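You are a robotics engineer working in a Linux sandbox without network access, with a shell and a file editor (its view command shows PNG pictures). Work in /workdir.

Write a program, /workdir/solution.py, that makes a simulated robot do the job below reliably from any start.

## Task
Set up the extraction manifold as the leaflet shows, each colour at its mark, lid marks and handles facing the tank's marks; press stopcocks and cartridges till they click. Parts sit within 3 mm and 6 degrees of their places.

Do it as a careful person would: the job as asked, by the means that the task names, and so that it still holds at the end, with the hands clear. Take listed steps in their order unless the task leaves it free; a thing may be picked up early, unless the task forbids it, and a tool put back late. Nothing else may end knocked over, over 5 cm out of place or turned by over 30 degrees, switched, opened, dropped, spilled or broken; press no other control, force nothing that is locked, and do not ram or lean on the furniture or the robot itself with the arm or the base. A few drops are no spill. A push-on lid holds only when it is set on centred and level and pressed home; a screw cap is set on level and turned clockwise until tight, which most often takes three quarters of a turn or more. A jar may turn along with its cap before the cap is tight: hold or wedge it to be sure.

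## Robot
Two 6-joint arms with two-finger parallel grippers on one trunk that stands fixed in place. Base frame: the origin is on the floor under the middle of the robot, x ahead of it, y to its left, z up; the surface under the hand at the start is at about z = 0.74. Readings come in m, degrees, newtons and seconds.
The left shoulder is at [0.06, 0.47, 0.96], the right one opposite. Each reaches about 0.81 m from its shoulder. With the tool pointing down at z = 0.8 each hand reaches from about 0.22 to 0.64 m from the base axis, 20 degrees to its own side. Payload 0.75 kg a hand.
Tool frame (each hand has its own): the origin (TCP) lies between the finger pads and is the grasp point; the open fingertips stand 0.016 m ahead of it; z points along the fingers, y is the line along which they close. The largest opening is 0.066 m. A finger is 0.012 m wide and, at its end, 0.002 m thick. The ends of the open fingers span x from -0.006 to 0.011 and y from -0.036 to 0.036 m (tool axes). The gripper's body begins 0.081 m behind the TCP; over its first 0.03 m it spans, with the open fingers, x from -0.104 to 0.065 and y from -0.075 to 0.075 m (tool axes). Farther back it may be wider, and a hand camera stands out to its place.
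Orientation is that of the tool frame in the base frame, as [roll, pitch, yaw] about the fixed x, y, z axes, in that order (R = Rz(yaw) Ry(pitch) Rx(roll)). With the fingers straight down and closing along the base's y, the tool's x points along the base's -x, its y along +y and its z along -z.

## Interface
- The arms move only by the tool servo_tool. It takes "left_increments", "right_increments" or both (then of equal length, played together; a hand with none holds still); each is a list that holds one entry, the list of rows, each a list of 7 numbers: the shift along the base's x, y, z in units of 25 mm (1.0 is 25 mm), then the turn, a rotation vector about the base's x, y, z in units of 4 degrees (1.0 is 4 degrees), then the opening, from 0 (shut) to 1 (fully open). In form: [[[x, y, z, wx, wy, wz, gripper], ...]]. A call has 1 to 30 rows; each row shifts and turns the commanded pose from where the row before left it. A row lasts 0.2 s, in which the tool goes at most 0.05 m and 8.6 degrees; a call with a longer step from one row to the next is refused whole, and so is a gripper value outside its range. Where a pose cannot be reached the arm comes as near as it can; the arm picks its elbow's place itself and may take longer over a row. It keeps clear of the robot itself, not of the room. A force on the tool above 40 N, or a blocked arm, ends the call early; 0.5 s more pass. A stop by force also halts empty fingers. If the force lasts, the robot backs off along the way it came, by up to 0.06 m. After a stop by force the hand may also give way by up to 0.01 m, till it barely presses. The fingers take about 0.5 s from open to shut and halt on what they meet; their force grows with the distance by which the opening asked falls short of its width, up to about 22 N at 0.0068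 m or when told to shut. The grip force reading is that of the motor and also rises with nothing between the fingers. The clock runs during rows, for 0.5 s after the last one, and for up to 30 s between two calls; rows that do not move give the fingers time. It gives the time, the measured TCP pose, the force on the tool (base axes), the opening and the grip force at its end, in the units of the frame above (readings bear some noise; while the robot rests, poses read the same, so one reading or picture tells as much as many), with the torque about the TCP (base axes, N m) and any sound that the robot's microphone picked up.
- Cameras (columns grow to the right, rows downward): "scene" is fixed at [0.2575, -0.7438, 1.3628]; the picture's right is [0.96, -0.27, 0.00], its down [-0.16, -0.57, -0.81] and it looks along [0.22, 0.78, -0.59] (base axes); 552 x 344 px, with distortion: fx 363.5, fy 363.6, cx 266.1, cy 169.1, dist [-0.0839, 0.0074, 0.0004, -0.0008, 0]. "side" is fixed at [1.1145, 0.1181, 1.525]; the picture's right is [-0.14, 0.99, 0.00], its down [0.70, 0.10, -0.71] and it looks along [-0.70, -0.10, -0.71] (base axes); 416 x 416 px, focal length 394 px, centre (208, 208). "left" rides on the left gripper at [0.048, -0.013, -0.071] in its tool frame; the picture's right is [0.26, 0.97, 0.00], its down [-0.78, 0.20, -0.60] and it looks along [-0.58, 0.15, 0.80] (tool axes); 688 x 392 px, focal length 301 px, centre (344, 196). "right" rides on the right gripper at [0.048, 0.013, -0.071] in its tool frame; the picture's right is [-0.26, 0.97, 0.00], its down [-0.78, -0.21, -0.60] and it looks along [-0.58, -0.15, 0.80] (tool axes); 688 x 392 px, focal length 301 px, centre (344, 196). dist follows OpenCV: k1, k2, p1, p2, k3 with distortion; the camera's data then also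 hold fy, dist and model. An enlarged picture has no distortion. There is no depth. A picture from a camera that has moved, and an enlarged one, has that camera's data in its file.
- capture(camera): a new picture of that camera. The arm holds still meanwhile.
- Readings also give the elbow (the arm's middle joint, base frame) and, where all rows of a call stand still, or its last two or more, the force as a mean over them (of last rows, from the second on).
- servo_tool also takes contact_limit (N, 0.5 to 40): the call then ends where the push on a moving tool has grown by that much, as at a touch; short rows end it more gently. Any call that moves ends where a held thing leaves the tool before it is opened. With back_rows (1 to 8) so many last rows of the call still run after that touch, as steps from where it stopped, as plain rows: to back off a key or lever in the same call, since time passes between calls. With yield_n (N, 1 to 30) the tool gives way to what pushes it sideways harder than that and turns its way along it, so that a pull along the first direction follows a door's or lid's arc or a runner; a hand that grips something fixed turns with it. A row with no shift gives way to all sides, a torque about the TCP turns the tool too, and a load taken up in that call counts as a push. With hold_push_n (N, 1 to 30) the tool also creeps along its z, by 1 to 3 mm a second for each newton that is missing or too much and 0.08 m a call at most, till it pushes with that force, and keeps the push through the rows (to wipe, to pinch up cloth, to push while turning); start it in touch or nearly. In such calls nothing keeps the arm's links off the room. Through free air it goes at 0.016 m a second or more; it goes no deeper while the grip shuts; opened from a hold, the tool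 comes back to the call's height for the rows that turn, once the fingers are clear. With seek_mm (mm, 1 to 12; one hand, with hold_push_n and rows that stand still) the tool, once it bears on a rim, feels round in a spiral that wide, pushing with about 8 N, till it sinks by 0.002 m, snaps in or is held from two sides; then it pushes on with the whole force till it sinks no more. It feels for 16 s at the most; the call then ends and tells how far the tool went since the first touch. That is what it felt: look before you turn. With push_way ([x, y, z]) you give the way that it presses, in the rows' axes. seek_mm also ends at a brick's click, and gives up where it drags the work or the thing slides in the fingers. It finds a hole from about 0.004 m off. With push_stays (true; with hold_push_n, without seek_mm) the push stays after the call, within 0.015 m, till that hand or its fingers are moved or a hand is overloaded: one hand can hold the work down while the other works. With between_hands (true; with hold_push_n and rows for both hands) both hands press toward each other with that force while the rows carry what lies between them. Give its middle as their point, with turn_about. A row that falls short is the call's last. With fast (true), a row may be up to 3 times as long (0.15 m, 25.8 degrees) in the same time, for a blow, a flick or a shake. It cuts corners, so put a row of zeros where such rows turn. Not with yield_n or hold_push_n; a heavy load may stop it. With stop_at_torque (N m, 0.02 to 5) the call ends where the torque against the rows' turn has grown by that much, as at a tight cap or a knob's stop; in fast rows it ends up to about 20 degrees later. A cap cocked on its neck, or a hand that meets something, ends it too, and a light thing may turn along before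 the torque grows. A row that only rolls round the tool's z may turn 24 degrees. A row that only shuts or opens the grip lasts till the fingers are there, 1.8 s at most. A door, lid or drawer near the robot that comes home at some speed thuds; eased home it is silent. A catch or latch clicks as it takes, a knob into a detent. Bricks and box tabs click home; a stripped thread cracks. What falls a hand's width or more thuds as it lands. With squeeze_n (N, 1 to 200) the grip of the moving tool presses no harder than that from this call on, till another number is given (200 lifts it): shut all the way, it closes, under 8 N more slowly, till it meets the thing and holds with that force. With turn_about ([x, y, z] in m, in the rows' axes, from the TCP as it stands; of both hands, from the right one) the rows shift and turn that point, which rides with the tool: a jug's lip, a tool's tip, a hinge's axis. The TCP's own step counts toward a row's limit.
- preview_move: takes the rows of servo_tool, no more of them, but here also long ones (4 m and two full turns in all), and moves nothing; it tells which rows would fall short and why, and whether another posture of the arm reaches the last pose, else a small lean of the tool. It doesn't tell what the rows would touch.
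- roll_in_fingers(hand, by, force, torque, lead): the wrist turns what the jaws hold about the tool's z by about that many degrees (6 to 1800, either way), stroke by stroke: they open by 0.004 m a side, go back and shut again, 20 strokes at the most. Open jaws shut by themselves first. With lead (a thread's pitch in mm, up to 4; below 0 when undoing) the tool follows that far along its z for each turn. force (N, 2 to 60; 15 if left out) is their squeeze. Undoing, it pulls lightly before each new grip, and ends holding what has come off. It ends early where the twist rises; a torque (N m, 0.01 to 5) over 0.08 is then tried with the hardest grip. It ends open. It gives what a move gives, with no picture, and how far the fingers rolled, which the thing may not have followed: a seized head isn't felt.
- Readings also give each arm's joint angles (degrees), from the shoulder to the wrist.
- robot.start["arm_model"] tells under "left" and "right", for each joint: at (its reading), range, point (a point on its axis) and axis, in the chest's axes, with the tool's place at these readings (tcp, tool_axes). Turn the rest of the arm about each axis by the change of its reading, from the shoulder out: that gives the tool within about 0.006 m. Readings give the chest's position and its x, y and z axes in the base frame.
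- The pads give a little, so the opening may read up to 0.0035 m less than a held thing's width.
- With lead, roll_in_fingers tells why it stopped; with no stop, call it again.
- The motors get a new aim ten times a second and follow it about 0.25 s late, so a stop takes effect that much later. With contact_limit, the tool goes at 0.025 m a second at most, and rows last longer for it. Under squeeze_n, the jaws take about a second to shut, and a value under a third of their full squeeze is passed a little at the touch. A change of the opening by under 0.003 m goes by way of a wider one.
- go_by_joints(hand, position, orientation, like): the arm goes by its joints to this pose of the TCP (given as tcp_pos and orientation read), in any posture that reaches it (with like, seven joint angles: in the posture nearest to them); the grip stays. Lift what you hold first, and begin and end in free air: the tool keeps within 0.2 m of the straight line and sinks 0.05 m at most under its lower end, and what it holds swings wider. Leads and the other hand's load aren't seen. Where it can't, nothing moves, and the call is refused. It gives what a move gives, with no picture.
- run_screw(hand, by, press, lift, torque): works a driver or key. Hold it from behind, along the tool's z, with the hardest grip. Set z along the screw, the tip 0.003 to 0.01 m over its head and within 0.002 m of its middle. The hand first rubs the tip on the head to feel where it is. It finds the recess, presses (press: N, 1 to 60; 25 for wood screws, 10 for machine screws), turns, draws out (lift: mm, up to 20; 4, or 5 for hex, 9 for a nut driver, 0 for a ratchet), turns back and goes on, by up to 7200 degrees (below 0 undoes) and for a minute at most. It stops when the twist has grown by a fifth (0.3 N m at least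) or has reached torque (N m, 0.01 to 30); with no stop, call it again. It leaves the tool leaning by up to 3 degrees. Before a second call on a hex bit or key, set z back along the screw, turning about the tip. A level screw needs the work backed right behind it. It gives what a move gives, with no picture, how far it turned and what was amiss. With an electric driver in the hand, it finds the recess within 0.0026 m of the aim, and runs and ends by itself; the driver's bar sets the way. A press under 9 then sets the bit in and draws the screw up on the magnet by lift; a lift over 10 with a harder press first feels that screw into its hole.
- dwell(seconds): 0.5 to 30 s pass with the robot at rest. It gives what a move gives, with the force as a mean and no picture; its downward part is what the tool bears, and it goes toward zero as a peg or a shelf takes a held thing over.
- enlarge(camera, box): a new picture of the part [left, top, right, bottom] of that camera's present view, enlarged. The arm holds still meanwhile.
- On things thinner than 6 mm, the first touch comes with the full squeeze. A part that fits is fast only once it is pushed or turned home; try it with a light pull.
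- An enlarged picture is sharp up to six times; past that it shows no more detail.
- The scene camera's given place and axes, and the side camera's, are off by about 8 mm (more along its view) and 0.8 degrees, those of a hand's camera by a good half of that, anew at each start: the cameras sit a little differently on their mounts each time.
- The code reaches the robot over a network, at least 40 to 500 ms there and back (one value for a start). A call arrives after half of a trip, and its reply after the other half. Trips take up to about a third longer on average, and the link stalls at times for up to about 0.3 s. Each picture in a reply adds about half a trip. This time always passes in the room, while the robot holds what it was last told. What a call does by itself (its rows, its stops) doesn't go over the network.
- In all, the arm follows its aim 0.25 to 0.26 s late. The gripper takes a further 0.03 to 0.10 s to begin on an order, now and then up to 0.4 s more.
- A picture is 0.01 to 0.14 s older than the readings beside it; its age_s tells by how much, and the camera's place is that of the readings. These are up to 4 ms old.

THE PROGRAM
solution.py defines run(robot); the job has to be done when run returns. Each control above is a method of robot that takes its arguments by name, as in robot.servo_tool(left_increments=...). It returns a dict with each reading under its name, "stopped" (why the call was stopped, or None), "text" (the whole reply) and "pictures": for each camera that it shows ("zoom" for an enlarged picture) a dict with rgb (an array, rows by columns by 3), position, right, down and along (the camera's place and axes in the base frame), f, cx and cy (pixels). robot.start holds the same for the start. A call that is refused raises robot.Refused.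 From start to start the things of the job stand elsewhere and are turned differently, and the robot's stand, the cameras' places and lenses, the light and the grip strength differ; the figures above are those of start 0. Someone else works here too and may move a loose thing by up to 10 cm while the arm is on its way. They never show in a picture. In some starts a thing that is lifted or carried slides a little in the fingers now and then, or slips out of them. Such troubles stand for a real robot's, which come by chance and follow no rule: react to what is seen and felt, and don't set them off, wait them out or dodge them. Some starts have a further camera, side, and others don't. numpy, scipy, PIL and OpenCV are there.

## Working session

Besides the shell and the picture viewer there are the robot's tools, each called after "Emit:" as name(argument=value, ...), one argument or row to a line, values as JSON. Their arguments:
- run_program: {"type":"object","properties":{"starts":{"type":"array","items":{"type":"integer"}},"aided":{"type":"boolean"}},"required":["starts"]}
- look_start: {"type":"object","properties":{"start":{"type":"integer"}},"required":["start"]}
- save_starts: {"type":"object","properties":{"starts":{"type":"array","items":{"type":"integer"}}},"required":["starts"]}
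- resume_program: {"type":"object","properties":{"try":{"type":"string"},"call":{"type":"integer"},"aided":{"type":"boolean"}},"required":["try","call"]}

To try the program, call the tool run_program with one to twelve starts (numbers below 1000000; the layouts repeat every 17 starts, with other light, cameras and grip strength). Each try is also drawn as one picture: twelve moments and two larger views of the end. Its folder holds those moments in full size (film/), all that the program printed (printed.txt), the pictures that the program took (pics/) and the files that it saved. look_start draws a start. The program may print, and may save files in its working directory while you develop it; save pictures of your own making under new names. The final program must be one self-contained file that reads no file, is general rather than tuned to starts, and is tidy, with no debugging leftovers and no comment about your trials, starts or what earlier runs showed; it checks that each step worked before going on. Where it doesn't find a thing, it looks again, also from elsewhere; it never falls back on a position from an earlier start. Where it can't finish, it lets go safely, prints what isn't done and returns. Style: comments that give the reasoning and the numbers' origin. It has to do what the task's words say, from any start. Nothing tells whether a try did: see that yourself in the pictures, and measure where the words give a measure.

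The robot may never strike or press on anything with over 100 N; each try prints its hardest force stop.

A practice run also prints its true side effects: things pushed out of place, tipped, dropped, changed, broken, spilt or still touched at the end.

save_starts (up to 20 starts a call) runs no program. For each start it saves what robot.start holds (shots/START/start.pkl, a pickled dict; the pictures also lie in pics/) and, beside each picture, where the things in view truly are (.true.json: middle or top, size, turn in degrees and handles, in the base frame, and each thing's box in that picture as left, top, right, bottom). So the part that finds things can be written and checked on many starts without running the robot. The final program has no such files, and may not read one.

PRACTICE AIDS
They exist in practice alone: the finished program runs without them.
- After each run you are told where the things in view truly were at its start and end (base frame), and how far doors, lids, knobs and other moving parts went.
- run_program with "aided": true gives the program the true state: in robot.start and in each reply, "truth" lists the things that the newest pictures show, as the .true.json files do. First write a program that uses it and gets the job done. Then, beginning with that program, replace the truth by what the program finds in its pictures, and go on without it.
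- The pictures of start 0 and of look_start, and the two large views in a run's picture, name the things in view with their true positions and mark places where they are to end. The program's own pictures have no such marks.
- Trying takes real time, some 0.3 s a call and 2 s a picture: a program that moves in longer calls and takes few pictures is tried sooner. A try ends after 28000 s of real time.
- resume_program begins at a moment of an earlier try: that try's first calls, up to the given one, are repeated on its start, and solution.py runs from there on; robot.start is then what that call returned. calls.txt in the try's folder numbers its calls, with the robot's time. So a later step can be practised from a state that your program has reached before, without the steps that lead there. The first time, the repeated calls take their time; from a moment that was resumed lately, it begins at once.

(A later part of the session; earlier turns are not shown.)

```bash
cd /workdir; cat src/f_arm.py
```

```text
# ------------------------------------------------------------------------------------------
# Driving an arm.
# ------------------------------------------------------------------------------------------

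class Trouble(Exception):
    """A step did not go as meant; the caller looks again and tries anew."""


WIDE_OPEN = 66 * MM
# How far each joint comes to rest short of its aim, from friction: half the lost motion on reversing.
FRICTION_LAG = np.array([0.3, 0.72, 0.45, 0.18, 0.18, 0.25]) * DEG
# Joint steps below these move the fingertips by under 0.4 mm and are not worth breaking the friction.
LEAST_STEP = np.array([0.04, 0.04, 0.06, 0.12, 0.1, 0.15]) * DEG
STIFFNESS = np.array([100, 190, 520, 24, 96, 17])  # N m per radian, measured by pressing on the bench
FASTEST_JOINT = 9 * DEG  # per row, so that the soft joints keep near the planned path


def camera_in(picture):
    pose = shift(*picture["position"])
    pose[:3, :3] = Rotation.from_matrix(np.c_[picture["right"], picture["down"], picture["along"]]).as_matrix()
    return pose


class Arm:
    """One arm with its gripper and camera. Poses given to it and by it are true ones, of the hand's frame."""

    def __init__(self, robot, side):
        self.robot, self.side = robot, side
        self.mirror = 1 if side == "right" else -1
        self.wide = robot.start["pictures"].get(side) or robot.capture(camera=side)["pictures"][side]
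        self.mount = inverse(self.tcp_in(robot.start)) @ camera_in(self.wide)
        self.linkage = Linkage(shift(0.06, -0.47 * self.mirror, 0.96), inverse(FINGERTIPS) @ self.mount)
        self.mountings = [np.c_[np.zeros((3, 3)), 0.2 * np.eye(3), np.zeros(3)]]  # equations, see picture()
        self.gains = np.ones(3)  # that take the colour cast out of its pictures
        self.load = self.in_hand = None
        self.clicks = 0  # heard during its calls: parts that snapped in, less those that popped out
        self.read(robot.start)
        self.opening = self.gap
        # servo_tool only takes steps. This is where they are thought to have left the motors' aim;
        # every move corrects it.
        self.aim = self.aim_for(self.joints)

    def tcp_in(self, reply):
        pose = shift(*reply[self.side + "_tcp_pos"])
        pose[:3, :3] = Rotation.from_euler("xyz", reply[self.side + "_orientation"], degrees=True).as_matrix()
        return pose

    def tcp(self, joints):
        return self.linkage.shoulder @ links(joints)[3]

    def aim_for(self, joints):
        return self.tcp(joints - sag(joints))

    def tcp_rates(self, joints):
        return twists(*joint_axes(joints), links(joints)[3][:3, 3])

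    def joints_near(self, joints, tcp):
        """The joints that give a TCP pose close to theirs; damped, as a straight wrist leaves two rolls open."""
        weights = np.repeat([1, 0.1], 3)
        for _ in range(2):
            rates = self.tcp_rates(joints) * weights[:, None]
            miss = step_between(self.tcp(joints), tcp) * weights
            joints = joints + np.linalg.solve(rates.T @ rates + 2e-4 * np.eye(6), rates.T @ miss)
        return joints

    def read(self, reply):
        joints = np.array(reply[self.side + "_joint angles"])[[0, 1, 3, 4, 5, 6]] * DEG
        joints[[0, 3, 5]] *= self.mirror
        self.take_joints(self.joints_near(joints, self.tcp_in(reply)))  # the pose is read more finely
        self.gap = reply[self.side + "_gripper_width"]

    def listen(self, reply):
        for line in reply["text"].splitlines():
            if line.startswith("heard"):
                self.clicks += line.count("snap") - line.count("pop")
        return reply

    def take_joints(self, joints):
        self.joints = joints
        if self.load:
            self.load.pose = self.hand @ self.in_hand

    @property
    def hand(self):
        return self.linkage.hand(self.joints)

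    @contextlib.contextmanager
    def supposing(self, joints):
        """Think for a while of the arm, with its load, as standing at these joint angles."""
        real = self.joints
        self.take_joints(joints)
        try:
            yield
        finally:
            self.take_joints(real)

    def joints_for(self, hand):
        joints = self.linkage.posture(hand)
        if not ((joints > JOINT_RANGE[0]) & (joints < JOINT_RANGE[1])).all():
            raise Trouble(f"the {self.side} arm does not reach")
        return joints

    def send(self, aims, **options):
        """Take the motors' aim through these TCP poses, a row each where the rows' limits allow."""
        rows = []
        for aim in aims:
            step = step_between(self.aim, aim) / np.repeat([25 * MM, 4 * DEG], 3)
            count = int(max(np.linalg.norm(step[:3]), np.linalg.norm(step[3:])) / 1.95) + 1
            rows += [(step / count).tolist() + [float(np.clip(self.opening / WIDE_OPEN, 0, 1))]] * count
            self.aim = aim
        for batch in np.array_split(rows, (len(rows) + 29) // 30):
            reply = self.robot.servo_tool(**{self.side + "_increments": [batch.tolist()]}, **options)
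            self.read(self.listen(reply))
            if reply["stopped"]:
                self.aim = self.aim_for(self.joints)
                raise Trouble(f"the {self.side} arm was stopped: {reply['stopped']}")

    def follow(self, path, free=True):
        """Go through the joint angles, a row each. Moving joints are aimed ahead by their friction lag.

        A last row takes that lead off again, or the joints would creep on. In free air, what they
        then miss tells how far off the aim was thought to be.
        """
        path = np.vstack([self.joints, path])
        moving = np.ptp(path, axis=0) > LEAST_STEP
        leads = FRICTION_LAG * np.sign(np.diff(path, axis=0)) * moving
        self.send(self.aim_for(np.vstack([path[1:] + leads, [path[-1] + leads[-1]] * 2, path[-1]])))
        if free:
            miss = self.joints_near(path[-1], self.tcp(self.joints)) - path[-1]
            stirred = moving | (np.abs(self.joints - path[0]) > 2 * LEAST_STEP)
            # Each landing also scatters by about 0.8 mm, so a short move is only half believed.
            share = 0.85 if max(np.ptp(path, axis=0).max() / 20, np.abs(miss[:3]).max()) > 0.4 * DEG else 0.45
            self.aim = nudged(self.aim, share * self.tcp_rates(path[-1]) @ (miss * stirred))

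    def joint_line(self, start, end, pace=1.0):
        """Rows straight through joint space: at full pace 30 mm or 6 degrees of the tool each, eased at the ends."""
        poses = self.tcp(np.linspace(start, end, 7))
        distance, angle = np.sum([apart(a, b) for a, b in zip(poses, poses[1:])], 0)
        count = int(max(distance / 0.03, angle / (6 * DEG), np.abs(end - start).max() / FASTEST_JOINT) / pace) + 2
        speeds = np.r_[0.5, np.ones(count - 2), 0.5]
        return start + (end - start) * (np.cumsum(speeds) / speeds.sum())[:, None]

    def carrying_way(self, goal, rise):
        """Joint angles that take the load toward the goal on a straight line, bowed up by rise; a heavy one stays level."""
        middle, weights = self.load.shape.middle, np.repeat([1, 0 if self.load.light else 0.2], [3, 2])
        start, end = self.linkage.hand(np.array([self.joints, goal])) @ self.in_hand @ shift(*middle)
        vias = [self.joints]
        for k in range(1, 8):
            via = vias[-1] + (goal - vias[-1]) / (9 - k)
            target = shift(z=rise * min(k, 8 - k, 1.5) / 1.5) @ (start + (end - start) * k / 8)
            for _ in range(4):
                load = self.linkage.hand(via) @ self.in_hand @ shift(*middle)
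                rates = self.linkage.rates(via, load[:3, 3])[:5, :6] * weights[:, None]
                miss = np.r_[(target - load)[:3, 3], cross(load[:3, 2], target[:3, 2])[:2]] * weights
                via = np.clip(via + np.linalg.solve(rates.T @ rates + 2e-3 * np.eye(6), rates.T @ miss), *JOINT_RANGE)
            vias.append(via)
        return vias[1:]

    def straight_path(self, hand, stride):
        start = self.hand
        step = step_between(start, hand)
        count = int(max(np.linalg.norm(step[:3]) / stride, np.linalg.norm(step[3:]) / (3 * DEG))) + 1
        path = [self.joints]
        for k in range(1, count + 1):
            joints = self.joints_for(nudged(start, step * k / count))
            path += list(np.linspace(path[-1], joints, int(np.abs(joints - path[-1]).max() / FASTEST_JOINT) + 2)[1:])
        return np.array(path[1:])

    def glide(self, hand, stride=12 * MM, free=True):
        self.follow(self.straight_path(hand, stride), free)

    def settle(self, hand, tolerance=1 * MM, points=np.zeros((1, 3)), loose=None, tries=5):
        """Land again and again till the points (in the hand's frame) are in place; along loose they matter less."""
        for count in range(tries):
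            miss = carry(self.hand, points) - carry(hand, points)
            if loose is not None:
                miss -= 0.6 * np.outer(miss @ loose, loose)
            if np.linalg.norm(miss, axis=1).max() < tolerance:
                return
            self.glide(hand, 8 * MM)
            if count and apart(self.hand, hand)[0] > 5 * MM:
                raise Trouble(f"the {self.side} hand is blocked")

    def ease_onto(self, point, target):
        """Bring a point of the hand down to the target, and within half a millimetre of it across.

        Rows that turn the tool scatter; rows that only shift it do not. And friction leaves each
        joint the same lag if it always comes the same way: from above, the waist swung in from one side.
        """
        side = FRICTION_LAG[0] * self.tcp_rates(self.joints)[:3, 0]
        loop = (np.outer([0.5, 1, 1, 1, 1, 1, 1, 0.75, 0.5, 0.3, 0.15, 0, 0], 22 * MM * UP)
                + np.outer([0, 0, 1.9, 1.9, -1, -1, 0, 0, 0, 0, 0, 0, 0], side))
        self.send(shift(*loop.T) @ self.aim)
        for count in range(9):
            x, y, z = target - carry(self.hand, point)
            if np.hypot(x, y) > (0.45 + 0.05 * count) * MM and count < 7:
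                self.send(shift(*loop.T) @ shift(x, y, max(z, 0)) @ self.aim)
            elif z < -1.5 * MM:
                self.lower(-z)
            else:
                break
        above = self.joints_for(shift(z=22 * MM) @ self.hand)
        self.aim = self.aim_for(self.joints + np.clip(self.joints - above, -FRICTION_LAG, FRICTION_LAG))

    def lower(self, depth):
        self.send(shift(z=-np.r_[np.arange(3 * MM, depth, 3 * MM), depth, depth]) @ self.aim)

    def bear_down(self, force, point, touching):
        """Press down at a point and stay so. From the joint angles at the touch, each joint is aimed
        ahead by as much as it gives under that force, so that little of it goes sideways."""
        self.follow([touching - force * self.linkage.rates(touching, point)[2, :6] / STIFFNESS], free=False)

    def grip(self, opening):
        self.opening = opening
        self.send([self.aim] * 3)

    def picture(self, box=None):
        """A picture from the hand's camera, whole or of a box in it; it also tells where the arm has crept."""
        if box is None:
            reply = self.robot.capture(camera=self.side)
        else:
            reply = self.robot.enlarge(camera=self.side, box=[float(v) for v in box])
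        picture = self.listen(reply)["pictures"][self.side if box is None else "zoom"]
        # The camera's given place is the TCP's reading plus one offset in the tool's axes and another,
        # of up to 2 mm, in the base's. Both are fitted to all pictures so far.
        camera, tcp = camera_in(picture), camera_in(picture) @ inverse(self.mount)
        self.mountings.append(np.c_[tcp[:3, :3], np.eye(3), (camera - self.tcp(self.joints))[:3, 3]])
        equations = np.vstack(self.mountings)
        offsets = np.linalg.lstsq(equations[:, :6], equations[:, 6], rcond=None)[0]
        tcp[:3, 3] = camera[:3, 3] - equations[-3:, :6] @ offsets
        self.take_joints(self.joints_near(self.joints, tcp))
        return picture
```

```bash
cd /workdir; cat src/g_cell.py
```

```text
# ------------------------------------------------------------------------------------------
# The work cell: what is where, looking at it, and moving through it without touching anything.
# ------------------------------------------------------------------------------------------

ROOMY = 20 * MM  # more room than this is not told apart
FOUND = 0.5      # the merit from which a fit is believed


class Thing:
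    def __init__(self, name, shape, plate=None, flat=False):
        self.name, self.shape = name, shape
        self.plate = plate  # the level oblong by which a large thing is first spotted
        self.flat = flat    # known to stand flat on the bench
        self.pose = None
        self.lost = True    # not seen yet, or no longer seen at that pose
        self.offered = False  # has been taken to its seat
        self.plugged = False  # stands with its tip in its socket, clicked or not
        self.seated = False

    @property
    def middle(self):
        return carry(self.pose, self.shape.middle)

    @property
    def corners(self):
        return carry(self.pose, self.shape.corners)

    @property
    def prior(self):
        """How well its pose, when no hand holds it, is known before a new look."""
        return belief(15, 2, 0.2, 6) if self.flat or (self.seated and self.plate) else belief(10, 3, 6, 8)

    def resting(self):
        """Its pose if it stood level, and how sure that is: others may stand on a board or half on it."""
        level = shift(*self.pose[:2, 3], BENCH + (0 if self.flat else 4 * MM)) @ turn(2, heading(self.pose[:3, 0]))
        return level, belief(1e3, 0.3, 0.1, 1e3) if self.flat else belief(1e3, 6, 10, 1e3)


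class Cell:
    def __init__(self, robot):
        self.arms = self.left, self.right = Arm(robot, "left"), Arm(robot, "right")
        self.tank = Tank()
        self.rack, self.lid = Rack(self.tank), Lid(self.tank)
        self.boards = [Thing(name, shape, shape.solids[0], flat=True) for name, shape in
                       (("tube board", tube_board_shape()), ("cartridge board", cartridge_board_shape()))]
        self.leaflet = Thing("leaflet", leaflet_shape(), LEAFLET_FOOT, flat=True)
        self.tubes = [Tube(colour, self.rack) for colour in COLOURS]
        self.stopcocks = [Stopcock(colour, self.lid) for colour in COLOURS]
        self.cartridges = [Cartridge(stopcock) for stopcock in self.stopcocks]
        self.large = [self.tank, self.lid, self.rack] + self.boards + [self.leaflet]
        self.small = self.tubes + self.stopcocks + self.cartridges
        self.bench = None  # the least and the most x and y of its top
        self.random = np.random.default_rng(0)

    def other(self, arm):
        return self.left if arm is self.right else self.right

    def holder(self, thing):
        return next((arm for arm in self.arms if arm.load is thing), None)

    def known(self, but=()):
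        return [thing for thing in self.large + self.small if thing.pose is not None and thing not in but]

    def manifold(self):
        return [self.tank] + [part for part in self.known() if part.seated or part.plugged]

    def place(self, thing, pose, alone=False):
        """Note a new pose of the thing; what is assembled with it goes along."""
        if thing.pose is not None and thing in self.manifold() and not alone:
            change = pose @ inverse(thing.pose)
            for other in self.manifold():
                other.pose, other.lost = change @ other.pose, False
        thing.pose, thing.lost = pose, False
        arm = self.holder(thing)
        if arm:
            arm.in_hand = inverse(arm.hand) @ pose

    @contextlib.contextmanager
    def supposing(self, thing, pose):
        """Think for a while of the thing as lying at this pose."""
        holder, poses = self.holder(thing), {other: other.pose for other in self.known()}
        if holder:
            holder.load = None
        self.place(thing, pose)
        try:
            yield
        finally:
            for other in poses:
                other.pose = poses[other]
            if holder:
                holder.load = thing

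    def lose(self, thing):
        for other in self.manifold() if thing in self.manifold() else [thing]:
            other.lost = True

    @property
    def missing_clicks(self):
        return sum(part.seated for part in self.stopcocks + self.cartridges) - self.left.clicks - self.right.clicks

    # ---- keeping clear ----

    def obstacles(self, but=(), arm=None):
        """(shape, pose) of all known things but some, and of an arm."""
        found = [(thing.shape, thing.pose) for thing in self.known(but)] + [(TRUNK, np.eye(4))]
        if arm:
            found += [(Hand.at(arm.gap).body, arm.hand), (FOREARM_SHAPE, arm.linkage.base @ links(arm.joints)[1])]
        return found

    @staticmethod
    def room(points, radii, obstacles, bench=True, most=ROOMY):
        """For each set of balls (sets by points by 3), the least distance to the obstacles and the bench."""
        flat = points.reshape(-1, 3)
        far = most + np.max(radii)
        distances = np.minimum(flat[:, 2] - BENCH if bench else far, np.full(len(flat), far))
        x, y, z = np.ascontiguousarray(flat.T)
        low, high = np.array([x.min(), y.min(), z.min()]), np.array([x.max(), y.max(), z.max()])
        for shape, pose in obstacles:
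            middle, half = carry(pose, shape.middle), np.abs(pose[:3, :3]) @ shape.half + far
            if (middle - half < high).all() and (middle + half > low).all():
                near = np.flatnonzero(np.abs(z - middle[2]) < half[2])
                near = near[(np.abs(x[near] - middle[0]) < half[0]) & (np.abs(y[near] - middle[1]) < half[1])]
                distances[near] = np.minimum(distances[near], shape.distances(carry(inverse(pose), flat[near]), far))
        return np.minimum((distances.reshape(points.shape[:-1]) - radii).min(-1), most)

    def room_along(self, arm, path):
        """The room that the arm and its load have at each of these joint angles."""
        obstacles = self.obstacles([arm.load], self.other(arm))
        hand, hands = Hand.at(max(arm.gap, arm.opening)), arm.linkage.hand(path)
        points, radii = hand.points[::2], hand.radii[::2]
        if arm.load:
            skin = carry(arm.in_hand, arm.load.shape.skin)
            points, radii = np.r_[points, skin], np.r_[radii, np.zeros(len(skin))]
        forearm = carry(arm.linkage.base @ links(path)[1], np.outer(np.linspace(0, FOREARM, 12), UP))
        return np.minimum(self.room(carry(hands, points), radii, obstacles), self.room(forearm, 40 * MM, obstacles))

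    def go(self, arm, goal):
        """Move to the joint angles: directly, by a raised way, or by a detour."""
        start = arm.joints
        ends = self.room_along(arm, np.array([start, goal]))

        def passable(corners):
            path = np.vstack([arm.joint_line(a, b, 0.5) for a, b in zip(corners, corners[1:])])
            rows = np.arange(len(path))
            # Where an end is tight, the room may grow gradually from there.
            needed = np.minimum(np.minimum(ends[0] + 2 * MM * rows, ends[1] + 2 * MM * rows[::-1]), ROOMY) - 4 * MM
            return all((self.room_along(arm, path[k::3]) > needed[k::3]).all() for k in range(min(3, len(path))))

        def ways():
            if arm.load:  # should it slip out, it is to fall on the bench, not far, and the right way up
                yield from (arm.carrying_way(goal, rise * MM) for rise in (0, 30, 60, 100, 150))
            yield []
            raised = np.array([0, -1, 0, 0, 0.6, 0]) * DEG
            for a, b in sorted(itertools.product((0, 7, 15, 28), repeat=2), key=sum)[1:]:
                yield [start + a * raised] * (a > 0) + [goal + b * raised] * (b > 0)
            for k in range(80):
                spread = np.array([8, 10, 15, 15, 15, 15]) * DEG * (1 + k / 40)
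                yield [end + 18 * raised + self.random.normal(0, spread) for end in (start, goal)]

        for vias in ways():
            corners = [start] + [np.clip(via, *JOINT_RANGE * 0.96) for via in vias] + [goal]
            if passable(corners):
                arm.follow(np.vstack([arm.joint_line(a, b) for a, b in zip(corners, corners[1:])]))
                return
        raise Trouble(f"no free way for the {arm.side} arm")

    def park(self, arm):
        """Out to the arm's own side, high, fingers down, unless it is about there."""
        if arm.hand[1, 3] * arm.mirror > -0.3 or arm.hand[2, 3] < 1.04:
            self.go(arm, np.array([20 * arm.mirror, -25, 105, 0, 90, -20 * arm.mirror]) * DEG)

    # ---- looking ----

    def view(self, arm, points=None, margin=0.0):
        """A picture enlarged to the points with a margin (m) round them, or else the whole picture."""
        box = None
        if points is not None:
            whole = View(arm.wide, arm.linkage.camera(arm.joints))
            pixels, depth = whole.project(points)
            border = (margin * whole.focal / depth)[:, None]
            low, high = np.clip([(pixels - border).min(0), (pixels + border).max(0)], 0, whole.size)
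            size = whole.size * np.clip(((high - low) / whole.size).max(), 1 / 6, 1)  # sharp up to six times
            if size[0] < 0.9 * whole.size[0]:
                corner = np.clip((low + high - size) / 2, 0, whole.size - size - 0.01)
                box = np.r_[corner, corner + size]
        return self.view_of(arm, arm.picture(box))

    def view_of(self, arm, picture):
        view = View(picture, arm.linkage.camera(arm.joints), arm.gains)
        other = self.other(arm)
        view.arm, view.joints = arm, arm.joints
        view.hands = view.screens = [(Hand.at(arm.gap).screen, arm.hand), (Hand.at(other.gap).body, other.hand)]
        return view

    def screen(self, view, thing=None, pose=None):
        """Let all else that may stand before the thing hide it in the view; with a pose, as if it stood there."""
        mates = self.manifold() if pose is not None and thing in self.manifold() else []
        view.screens = view.hands + [(t.shape, pose @ inverse(thing.pose) @ t.pose if t in mates else t.pose)
                                     for t in self.known([thing]) if t in mates or not t.lost]
        return view

    def fit(self, view, thing, reach, prior=None, pose=None):
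        """Fit the thing in the view, within reach of the pose or else of where it is thought to be."""
        self.screen(view, thing)
        prior, pose = thing.prior if prior is None else prior, thing.pose if pose is None else pose
        if not reach:
            return refine(view, thing.shape, pose, prior, 0.8 * MM)
        guess = slide(view, thing.shape, pose, reach, max(1 * MM, reach / 20), level=False)[0]
        guesses = [guess] + [pose] * bool(apart(guess, pose)[0] > 2 * MM)
        fit = max((refine(view, thing.shape, guess, prior, 3 * MM, pose) for guess in guesses), key=lambda f: f.merit)
        return refine(view, thing.shape, fit.pose, prior, 1.5 * MM, pose)

    def reconsider(self, views, part, reach, prior):
        """A fit only finds small changes. Take the part to have turned about its axis, or to have swung
        or drooped in the fingers, where that explains the views clearly better."""
        def fits_at(pose):
            return [self.fit(view, part, reach, prior, pose) for view in views]

        holder, fits = self.holder(part), fits_at(part.pose)
        poses = [part.pose @ turn(2, spin * DEG) for spin in part.doubtful_spins]
        if holder and min(fit.support for fit in fits) < 0.75:
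            poses += [holder.hand @ turn(1, swing * DEG) @ holder.in_hand for swing in (15, -15, 30, -30, 50, -50)]
            pads = shift(*inverse(holder.in_hand)[:3, 3])
            poses += [part.pose @ pads @ turn(1, droop * DEG) @ inverse(pads) for droop in part.droops]
        best = 3 + sum(max(fit.evidence, 0) for fit in fits)
        for pose in poses:
            evidence = sum(fit.evidence for fit in fits_at(pose) if fit.sound)
            if evidence > best:
                best = evidence
                self.place(part, pose, alone=True)
```

```bash
cd /workdir; cat src/h_find.py
```

```text
# ------------------------------------------------------------------------------------------
# Finding things anywhere on the bench.
# ------------------------------------------------------------------------------------------

# From where the right hand looks round, and the left one mirrored: the fingertips' place, then
# the heading, lean and roll of the tool. They are high enough to clear all that stands on the
# bench, show it from all sides, and turn the wrist many ways, which the calibration needs.
STATIONS = [((0.22, -0.33, 1.17), 10, -8, 0), ((0.45, -0.47, 1.12), 90, -8, 0), ((0.50, -0.33, 1.06), 140, -5, 0),
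            ((0.47, -0.17, 1.07), 90, 12, 0), ((0.25, -0.10, 1.12), 10, 0, 0), ((0.40, -0.25, 1.05), 15, 30, 0),
            ((0.42, -0.02, 1.06), 50, 50, 130), ((0.47, -0.22, 1.06), -85, -10, 0)]
WORKPLACE = np.array([[0.18, -0.62], [0.80, 0.62]])  # the part of the bench within the arms' reach
MAT_COLOUR = np.array([0.78, 1, 0.90])               # of the bench's mat, where white comes out white
SPOTTED = 0.6                                        # the merit from which a fit is believed without a lead


def in_workplace(points):
    return ((points[..., :2] > WORKPLACE[0]) & (points[..., :2] < WORKPLACE[1])).all(-1)


def white_balance(pictures):
    """Gains that give the mat, which fills much of the pictures, its true colour."""
    rgb = np.concatenate([picture["rgb"][::4, ::4].reshape(-1, 3) for picture in pictures]).astype(float)
    rgb = rgb[(rgb[:, 1] > 70) & (rgb[:, 1] < 240)]
    tints, mat = rgb / rgb[:, 1:2], MAT_COLOUR
    for width in (0.14, 0.1, 0.06):
        alike = tints[np.abs(tints - mat).max(1) < width]
        mat = np.median(alike, 0) if len(alike) > 500 else mat
    return MAT_COLOUR / mat


def plate_guesses(view, plate, ground, count=4):
    """Level poses of a thing at which the four sides of its plate lie best on edges, each with its score."""
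    mesh, size = 6 * MM, 224  # of a map of the bench at the plate's height
    middle, sides = plate.corners.mean(0), np.ptp(plate.corners, axis=0)[:2] / mesh
    line = (np.arange(size) - size // 2) * mesh
    centre = np.r_[WORKPLACE.mean(0), ground]
    points = centre + np.stack(np.broadcast_arrays(line, line[:, None], plate.corners[:, 2].max()), -1)
    pixels, _ = view.project(points)
    unhidden = np.kron(view.cast(points[::2, ::2].reshape(-1, 3))[0].reshape(size // 2, -1) > 0.7, np.ones((2, 2)))
    shown = cv2.erode(np.float32(view.within(pixels) * unhidden), None, iterations=3)
    rgb = pick_pixels(view.blurred(1.5), pixels)
    slopes = 2 * np.dstack(np.gradient(rgb @ EDGE_MIX[plate.paint])[::-1])
    slopes *= (shown / np.maximum(cv2.blur(rgb.mean(2), (3, 3)), 110) / FULL_EDGE[plate.paint])[..., None]
    guesses = []
    for angle in range(0, 180, 4):
        frame, score = shift(*centre) @ turn(2, angle * DEG), np.zeros((size, size), np.float32)
        warp = cv2.getRotationMatrix2D((size // 2, size // 2), angle, 1)
        for k, (across, along) in enumerate((sides, sides[::-1])):
            rise = cv2.warpAffine(cv2.transform(slopes, frame[None, :2, k]), warp, (size, size), flags=cv2.INTER_NEAREST)
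            edges = sum(np.roll(cv2.dilate(np.clip(sign * rise, 0, 1), None), round(sign * across / 2), 1 - k)
                        for sign in (1, -1))
            score += cv2.boxFilter(edges, -1, (int(along), 3) if k else (3, int(along)), normalize=False)
        _, best, _, (column, row) = cv2.minMaxLoc(score)
        guesses.append((best / 6 / sides.sum(), frame @ shift(line[column], line[row])))
    kept = []
    for score, pose in sorted(guesses, key=lambda guess: -guess[0]):
        if len(kept) < count and not any(np.less(apart(pose, other), (0.02, 14 * DEG)).all() for _, other in kept):
            kept.append((score, pose))
    return [(score, pose @ turn(2, half) @ shift(*-middle[:2])) for score, pose in kept for half in (0, np.pi)]


def mark_guesses(view, shape, ground):
    """Level poses at which two of the shape's coloured marks lie on patches of their colours, with scores."""
    marks = {solid.paint: solid.corners.mean(0) for solid in shape.solids if solid.paint in COLOURS}
    spots = {colour: view.at_height(view.patches(view.colours()[..., colour] > 0.5, 8)[0], ground + mark[2])
             for colour, mark in marks.items()}
    guesses = []
    for a, b in itertools.combinations(marks, 2):
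        for p, q in itertools.product(spots[a], spots[b]):
            if abs(np.linalg.norm(q - p) / (marks[b] - marks[a])[0] - 1) < 0.15:
                pose = shift(*(p + q) / 2) @ turn(2, heading(q - p)) @ shift(*-(marks[a] + marks[b]) / 2)
                met = sum((np.linalg.norm(spots[c] - carry(pose, marks[c]), axis=1) < 8 * MM).any() for c in marks)
                if not any(np.abs(pose - other).max() < 0.03 for _, other in guesses):
                    guesses.append((met / 3, pose))
    return guesses


class Finder:
    def __init__(self, cell):
        self.cell = cell

    @staticmethod
    def stations(arm):
        m = arm.mirror
        return [posture(inverse(arm.linkage.shoulder) @ shift(x, m * y, z) @ turn(2, m * way * DEG)
                        @ turn(1, (180 - lean) * DEG) @ turn(2, m * roll * DEG) @ inverse(FINGERTIPS))
                for (x, y, z), way, lean, roll in STATIONS]

    def find_fingers(self, arm):
        """See where the fingertips are in the hand's camera, which sits a little differently each time."""
        arm.grip(30 * MM)
        fingers, prior = Shape(finger_solids(arm.gap, 1)), belief(5, 8, 0.3, 0.3)
        view = self.cell.view(arm, carry(arm.hand, fingers.corners[fingers.corners[:, 2] == 0]), 9 * MM)
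        view.pose, view.screens = arm.linkage.lens, []
        pose = slide(view, fingers, np.eye(4), 12 * MM, 0.5 * MM, level=False)[0]
        fit = refine(view, fingers, refine(view, fingers, pose, prior, 2 * MM).pose, prior, 1 * MM, np.eye(4))
        if fit.merit > FOUND:
            arm.linkage.lens = inverse(fit.pose) @ view.pose
        arm.opening = WIDE_OPEN
        return fit.merit > FOUND

    def look_round(self, arm):
        """Visit all stations; gives the joint angles and the picture at each."""
        shots, fingers_found = [], False
        for joints in self.stations(arm):
            with contextlib.suppress(Trouble):
                self.cell.go(arm, joints)
                picture = arm.picture()
                shots.append((arm, arm.joints, picture))
                fingers_found = fingers_found or self.find_fingers(arm)
        self.cell.park(arm)
        arm.gains = white_balance([picture for _, _, picture in shots])
        return shots

    def survey(self):
        """Find the large things, calibrate the arms on them, and then find the small ones."""
        cell = self.cell
        for arm in cell.arms:
            with contextlib.suppress(Trouble):
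                arm.glide(shift(z=max(1.06 - arm.hand[2, 3], 0.01)) @ arm.hand, 25 * MM)
            cell.park(arm)
        self.calibrate_on([shot for arm in cell.arms for shot in self.look_round(arm)])
        self.search(cell.large + cell.small)

    def calibrate_on(self, shots):
        cell = self.cell
        landmarks = [thing for thing in cell.large if thing is not cell.leaflet]
        # At first the cameras point some degrees off, and the pictures disagree by up to 50 mm.
        for slack, prior in ((50, belief(15, 15, 3, 3)), (15, belief(8, 6, 2, 2)), (3, belief(4, 4, 1, 1))):
            views = []
            for arm, joints, picture in shots:
                with arm.supposing(joints):
                    views.append(cell.view_of(arm, picture))
            for thing in landmarks:
                if thing.lost:
                    self.spot_large(views, thing, belief(15, 15, 4, 6))
            sightings = []
            for thing, view in itertools.product(cell.known(), views):
                fit = cell.fit(view, thing, slack * MM, prior)
                if fit.merit > FOUND and fit.count > 50:
                    sightings.append(Sighting(view.arm.linkage, view.joints, view.pose, thing, fit))
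            calibrate([arm.linkage for arm in cell.arms], sightings)
            for thing in landmarks:
                thing.lost = not any(sighting.thing is thing for sighting in sightings)
        self.spot_large(views, cell.leaflet, cell.leaflet.prior)
        self.find_bench(views)

    def find_bench(self, views):
        """The bench reaches at least as far as two pictures show its mat, or things stand on it."""
        grid = np.stack(np.meshgrid(np.arange(0.1, 0.8, 0.01), np.arange(-0.7, 0.7, 0.01), BENCH), -1)[:, :, 0]
        votes = np.zeros(grid.shape[:2], np.uint8)
        for view in views:
            pixels = view.project(grid)[0]
            rgb = pick_pixels(view.blurred(1.5), pixels)
            votes += view.within(pixels) & (np.abs(rgb / (rgb[..., 1:2] + 1) - MAT_COLOUR).max(2) < 0.09)
        points = np.vstack([grid[cv2.erode(votes, None) >= 2]] + [thing.middle for thing in self.cell.known()])
        if not len(points):
            raise Trouble("the bench is not in sight")
        self.cell.bench = np.percentile(points[:, :2], (0.5, 99.5), axis=0)

    def spot_large(self, views, thing, prior):
        views = [self.cell.screen(view, thing) for view in views]
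        ground = thing.pose[2, 3] if thing.seated else BENCH + 4 * MM
        guesses = [(score, pose, view) for view in views
                   for score, pose in plate_guesses(view, thing.plate, ground) + mark_guesses(view, thing.shape, ground)]
        # Of the leaflet a picture seldom shows more than one corner, but that clearly.
        best, merit, evidence = (Fit(None), SPOTTED, 9) if thing is self.cell.leaflet else (Fit(None), FOUND, 18)
        for rank, (_, pose, view) in enumerate(sorted(guesses, key=lambda guess: -guess[0])[:32]):
            if best.count and rank >= 8:
                break
            pose = refine(self.cell.screen(view, thing, pose), thing.shape, pose, belief(15, 10, 6, 6), 10 * MM).pose
            level = shift(*pose[:2, 3], BENCH) @ turn(2, heading(pose[:3, 0]))
            fit = refine(view, thing.shape, pose, prior, 4 * MM, level if thing.flat else pose)
            if fit.merit > merit and fit.evidence > max(best.evidence, evidence):
                best = fit
        if best.count:
            self.cell.place(thing, best.pose)

    def specks(self, view):
        """The small bright or coloured patches in the view that no known thing explains: paint and place."""
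        whiteness = view.blurred(0.8).min(2)
        ground = cv2.morphologyEx(whiteness, cv2.MORPH_OPEN, np.ones((25, 25), np.uint8))
        masks = {colour: view.colours()[..., colour] > 0.5 for colour in COLOURS}
        masks[WHITE] = whiteness > 1.15 * ground + 15
        found = [(min(area, 300) * (1 if paint == WHITE else 5), paint, point) for paint, mask in masks.items()
                 for _, area, point in self.unexplained(view, mask, paint, 80 if paint == WHITE else 15)]
        return [speck[1:] for speck in sorted(found, key=lambda speck: -speck[0])]

    def unexplained(self, view, mask, paint, least):
        """Pixel, area (mm2) and the point behind it, for each patch of the mask where that paint isn't expected."""
        self.cell.screen(view)
        eye, leaflet = view.pose[:3, 3], self.cell.leaflet
        margin = 4 * MM * np.array(list(itertools.product((0, -1, 1), repeat=2))) @ view.pose[:3, :2].T
        for pixel, count in zip(*view.patches(mask)):
            point = view.at_height(pixel, BENCH)
            area = count * (view.project(point)[1] / view.focal / MM) ** 2
            if least < area < 3000 and in_workplace(point):
                hits, paints = view.cast(point + margin)
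                point = eye + (point - eye) * min(hits[0], 1)
                # The labels' letters, the gauge's brass and the leaflet's drawings have these colours too.
                motley = (WHITE in paints and area < 50) or PLAIN in paints[hits < 1] or (
                    not leaflet.lost and Cell.room(point[None], 0, [(leaflet.shape, leaflet.pose)], False) < 1 * MM)
                if hits[0] > 0.4 and paint not in paints and not motley:
                    yield pixel, area, point

    def spot_small(self, view):
        """Try the loose parts, in all the ways they may lie, on each patch of their colour."""
        cell = self.cell
        loose = [part for part in cell.small if not part.seated and not cell.holder(part)]
        for colour in {part.colour for part in loose if part.lost}:
            for pixel, _, behind in self.unexplained(view, view.colours()[..., colour] > 0.5, colour, 4):
                grounds = [BENCH + 4 * MM] + [behind[2]] * bool(behind[2] > BENCH + 40 * MM)
                fits = [(self.try_rests(cell.screen(view, part), part, pixel, ground), part) for part in loose
                        for ground in grounds if part.colour == colour and view.within(pixel, 40)]
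                fits = [(fit, part) for fit, part in fits if fit.merit > SPOTTED]
                if fits:
                    # A tube shows only its band, and that is like a cartridge's; in a cup it is a tube.
                    fit, part = max(fits, key=lambda pair: (self.in_cup(pair[1], pair[0].pose), pair[0].evidence))
                    if part.lost:
                        cell.place(part, self.grounded(view, part, fit.pose))
                cell.screen(view)

    def in_cup(self, part, pose):
        board = self.cell.boards[0]
        return part in self.cell.tubes and not board.lost and pose[2, 2] > 0.95 and any(
            np.linalg.norm(carry(board.pose @ cup.frame, np.zeros(3))[:2] - pose[:2, 3]) < 15 * MM
            for cup in board.shape.solids if isinstance(cup, Round))

    @staticmethod
    def try_rests(view, part, pixel, ground):
        tries = []
        for rest in part.rests:
            tint = carry(rest, part.tint)
            pose = shift(*view.at_height(pixel, ground + tint[2]) - tint) @ rest
            tries.append(slide(view, part.shape, pose, 9 * MM, 1.3 * MM))
        fits = [refine(view, part.shape, pose, belief(10, 5, 12, 15), 4 * MM)
                for pose, _ in sorted(tries, key=lambda pair: -pair[1])[:8]]
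        best = max(fits, key=lambda fit: fit.evidence)
        return refine(view, part.shape, best.pose, belief(10, 5, 12, 15), 2 * MM)

    def grounded(self, view, part, pose):
        """One picture tells depth poorly: move the part along the line of sight onto what is under it."""
        corners, eye = carry(pose, part.shape.corners), view.pose[:3, 3]
        lowest = corners[corners[:, 2].argmin()]
        ground = BENCH
        for thing in self.cell.known(self.cell.small + [self.cell.leaflet]):
            top = carry(thing.pose, thing.plate.corners)[:, 2].max()
            if (np.abs(carry(inverse(thing.pose), lowest))[:2] < thing.plate.corners.max(0)[:2]).all():
                ground = max(ground, top if top < lowest[2] + 15 * MM else 0)
        if abs(ground - lowest[2]) > 15 * MM:
            return pose
        return shift(*(eye - lowest) * (ground - lowest[2]) / (eye[2] - lowest[2])) @ pose

    def spot_at_seat(self, arm, part):
        """A part that was lost at its seat may have fallen into it, or hang on a rim."""
        cell, poses = self.cell, part.base.pose @ part.snags
        view = cell.view(arm, carry(poses, part.shape.corners).reshape(-1, 3), 15 * MM)
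        fits = [cell.fit(view, part, 8 * MM, belief(6, 3, 4, 6), pose) for pose in poses]
        best = max(fits, key=lambda fit: fit.evidence)
        if best.merit > SPOTTED and best is fits[0]:
            cell.place(part, poses[0])
            part.plugged, part.seated = bool(part.stopcock), not part.stopcock
        elif best.merit > SPOTTED:
            cell.place(part, best.pose)

    def scan(self, arm):
        """From where the arm stands, see whether the large things are still in place, and look for lost things."""
        cell = self.cell
        for part in cell.large + cell.small:
            if part.lost and part.offered and not (part.seated or part.plugged or part.base.lost):
                self.spot_at_seat(arm, part)
        view = cell.view(arm)
        for thing in cell.large:
            covered = (thing is cell.rack and thing.seated) or (thing is cell.tank and cell.lid.seated)
            if covered or cell.holder(thing):
                continue
            if not thing.lost and thing is not cell.leaflet:
                fit = cell.fit(view, thing, 8 * MM)
                if fit.count > 70 and fit.merit < 0.25:
                    cell.lose(thing)
            if thing.lost:
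                self.spot_large([view], thing, thing.prior)
        enlarged = []
        for paint, point in self.specks(view) if any(part.lost for part in cell.small) else ():
            sought = any(part.lost and paint in part.shape.paints for part in cell.small)
            near = enlarged + [part.middle for part in cell.small if not part.lost and paint in part.shape.paints]
            if sought and len(enlarged) < 8 and all(np.linalg.norm(point - other) > 20 * MM for other in near):
                enlarged.append(point)
                self.spot_small(cell.view(arm, point[None], 60 * MM))

    def search(self, things):
        """Look from where they stand and then from all stations, with the free hands, till the things are found."""
        cell = self.cell
        free = [arm for arm in cell.arms if not arm.load]
        for station, arm in itertools.product([None] + list(range(len(STATIONS))), free):
            if not any(thing.lost for thing in things):
                break
            if station is not None:
                cell.park(cell.other(arm))
                arm.opening = WIDE_OPEN
                cell.go(arm, self.stations(arm)[station])
            self.scan(arm)
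```

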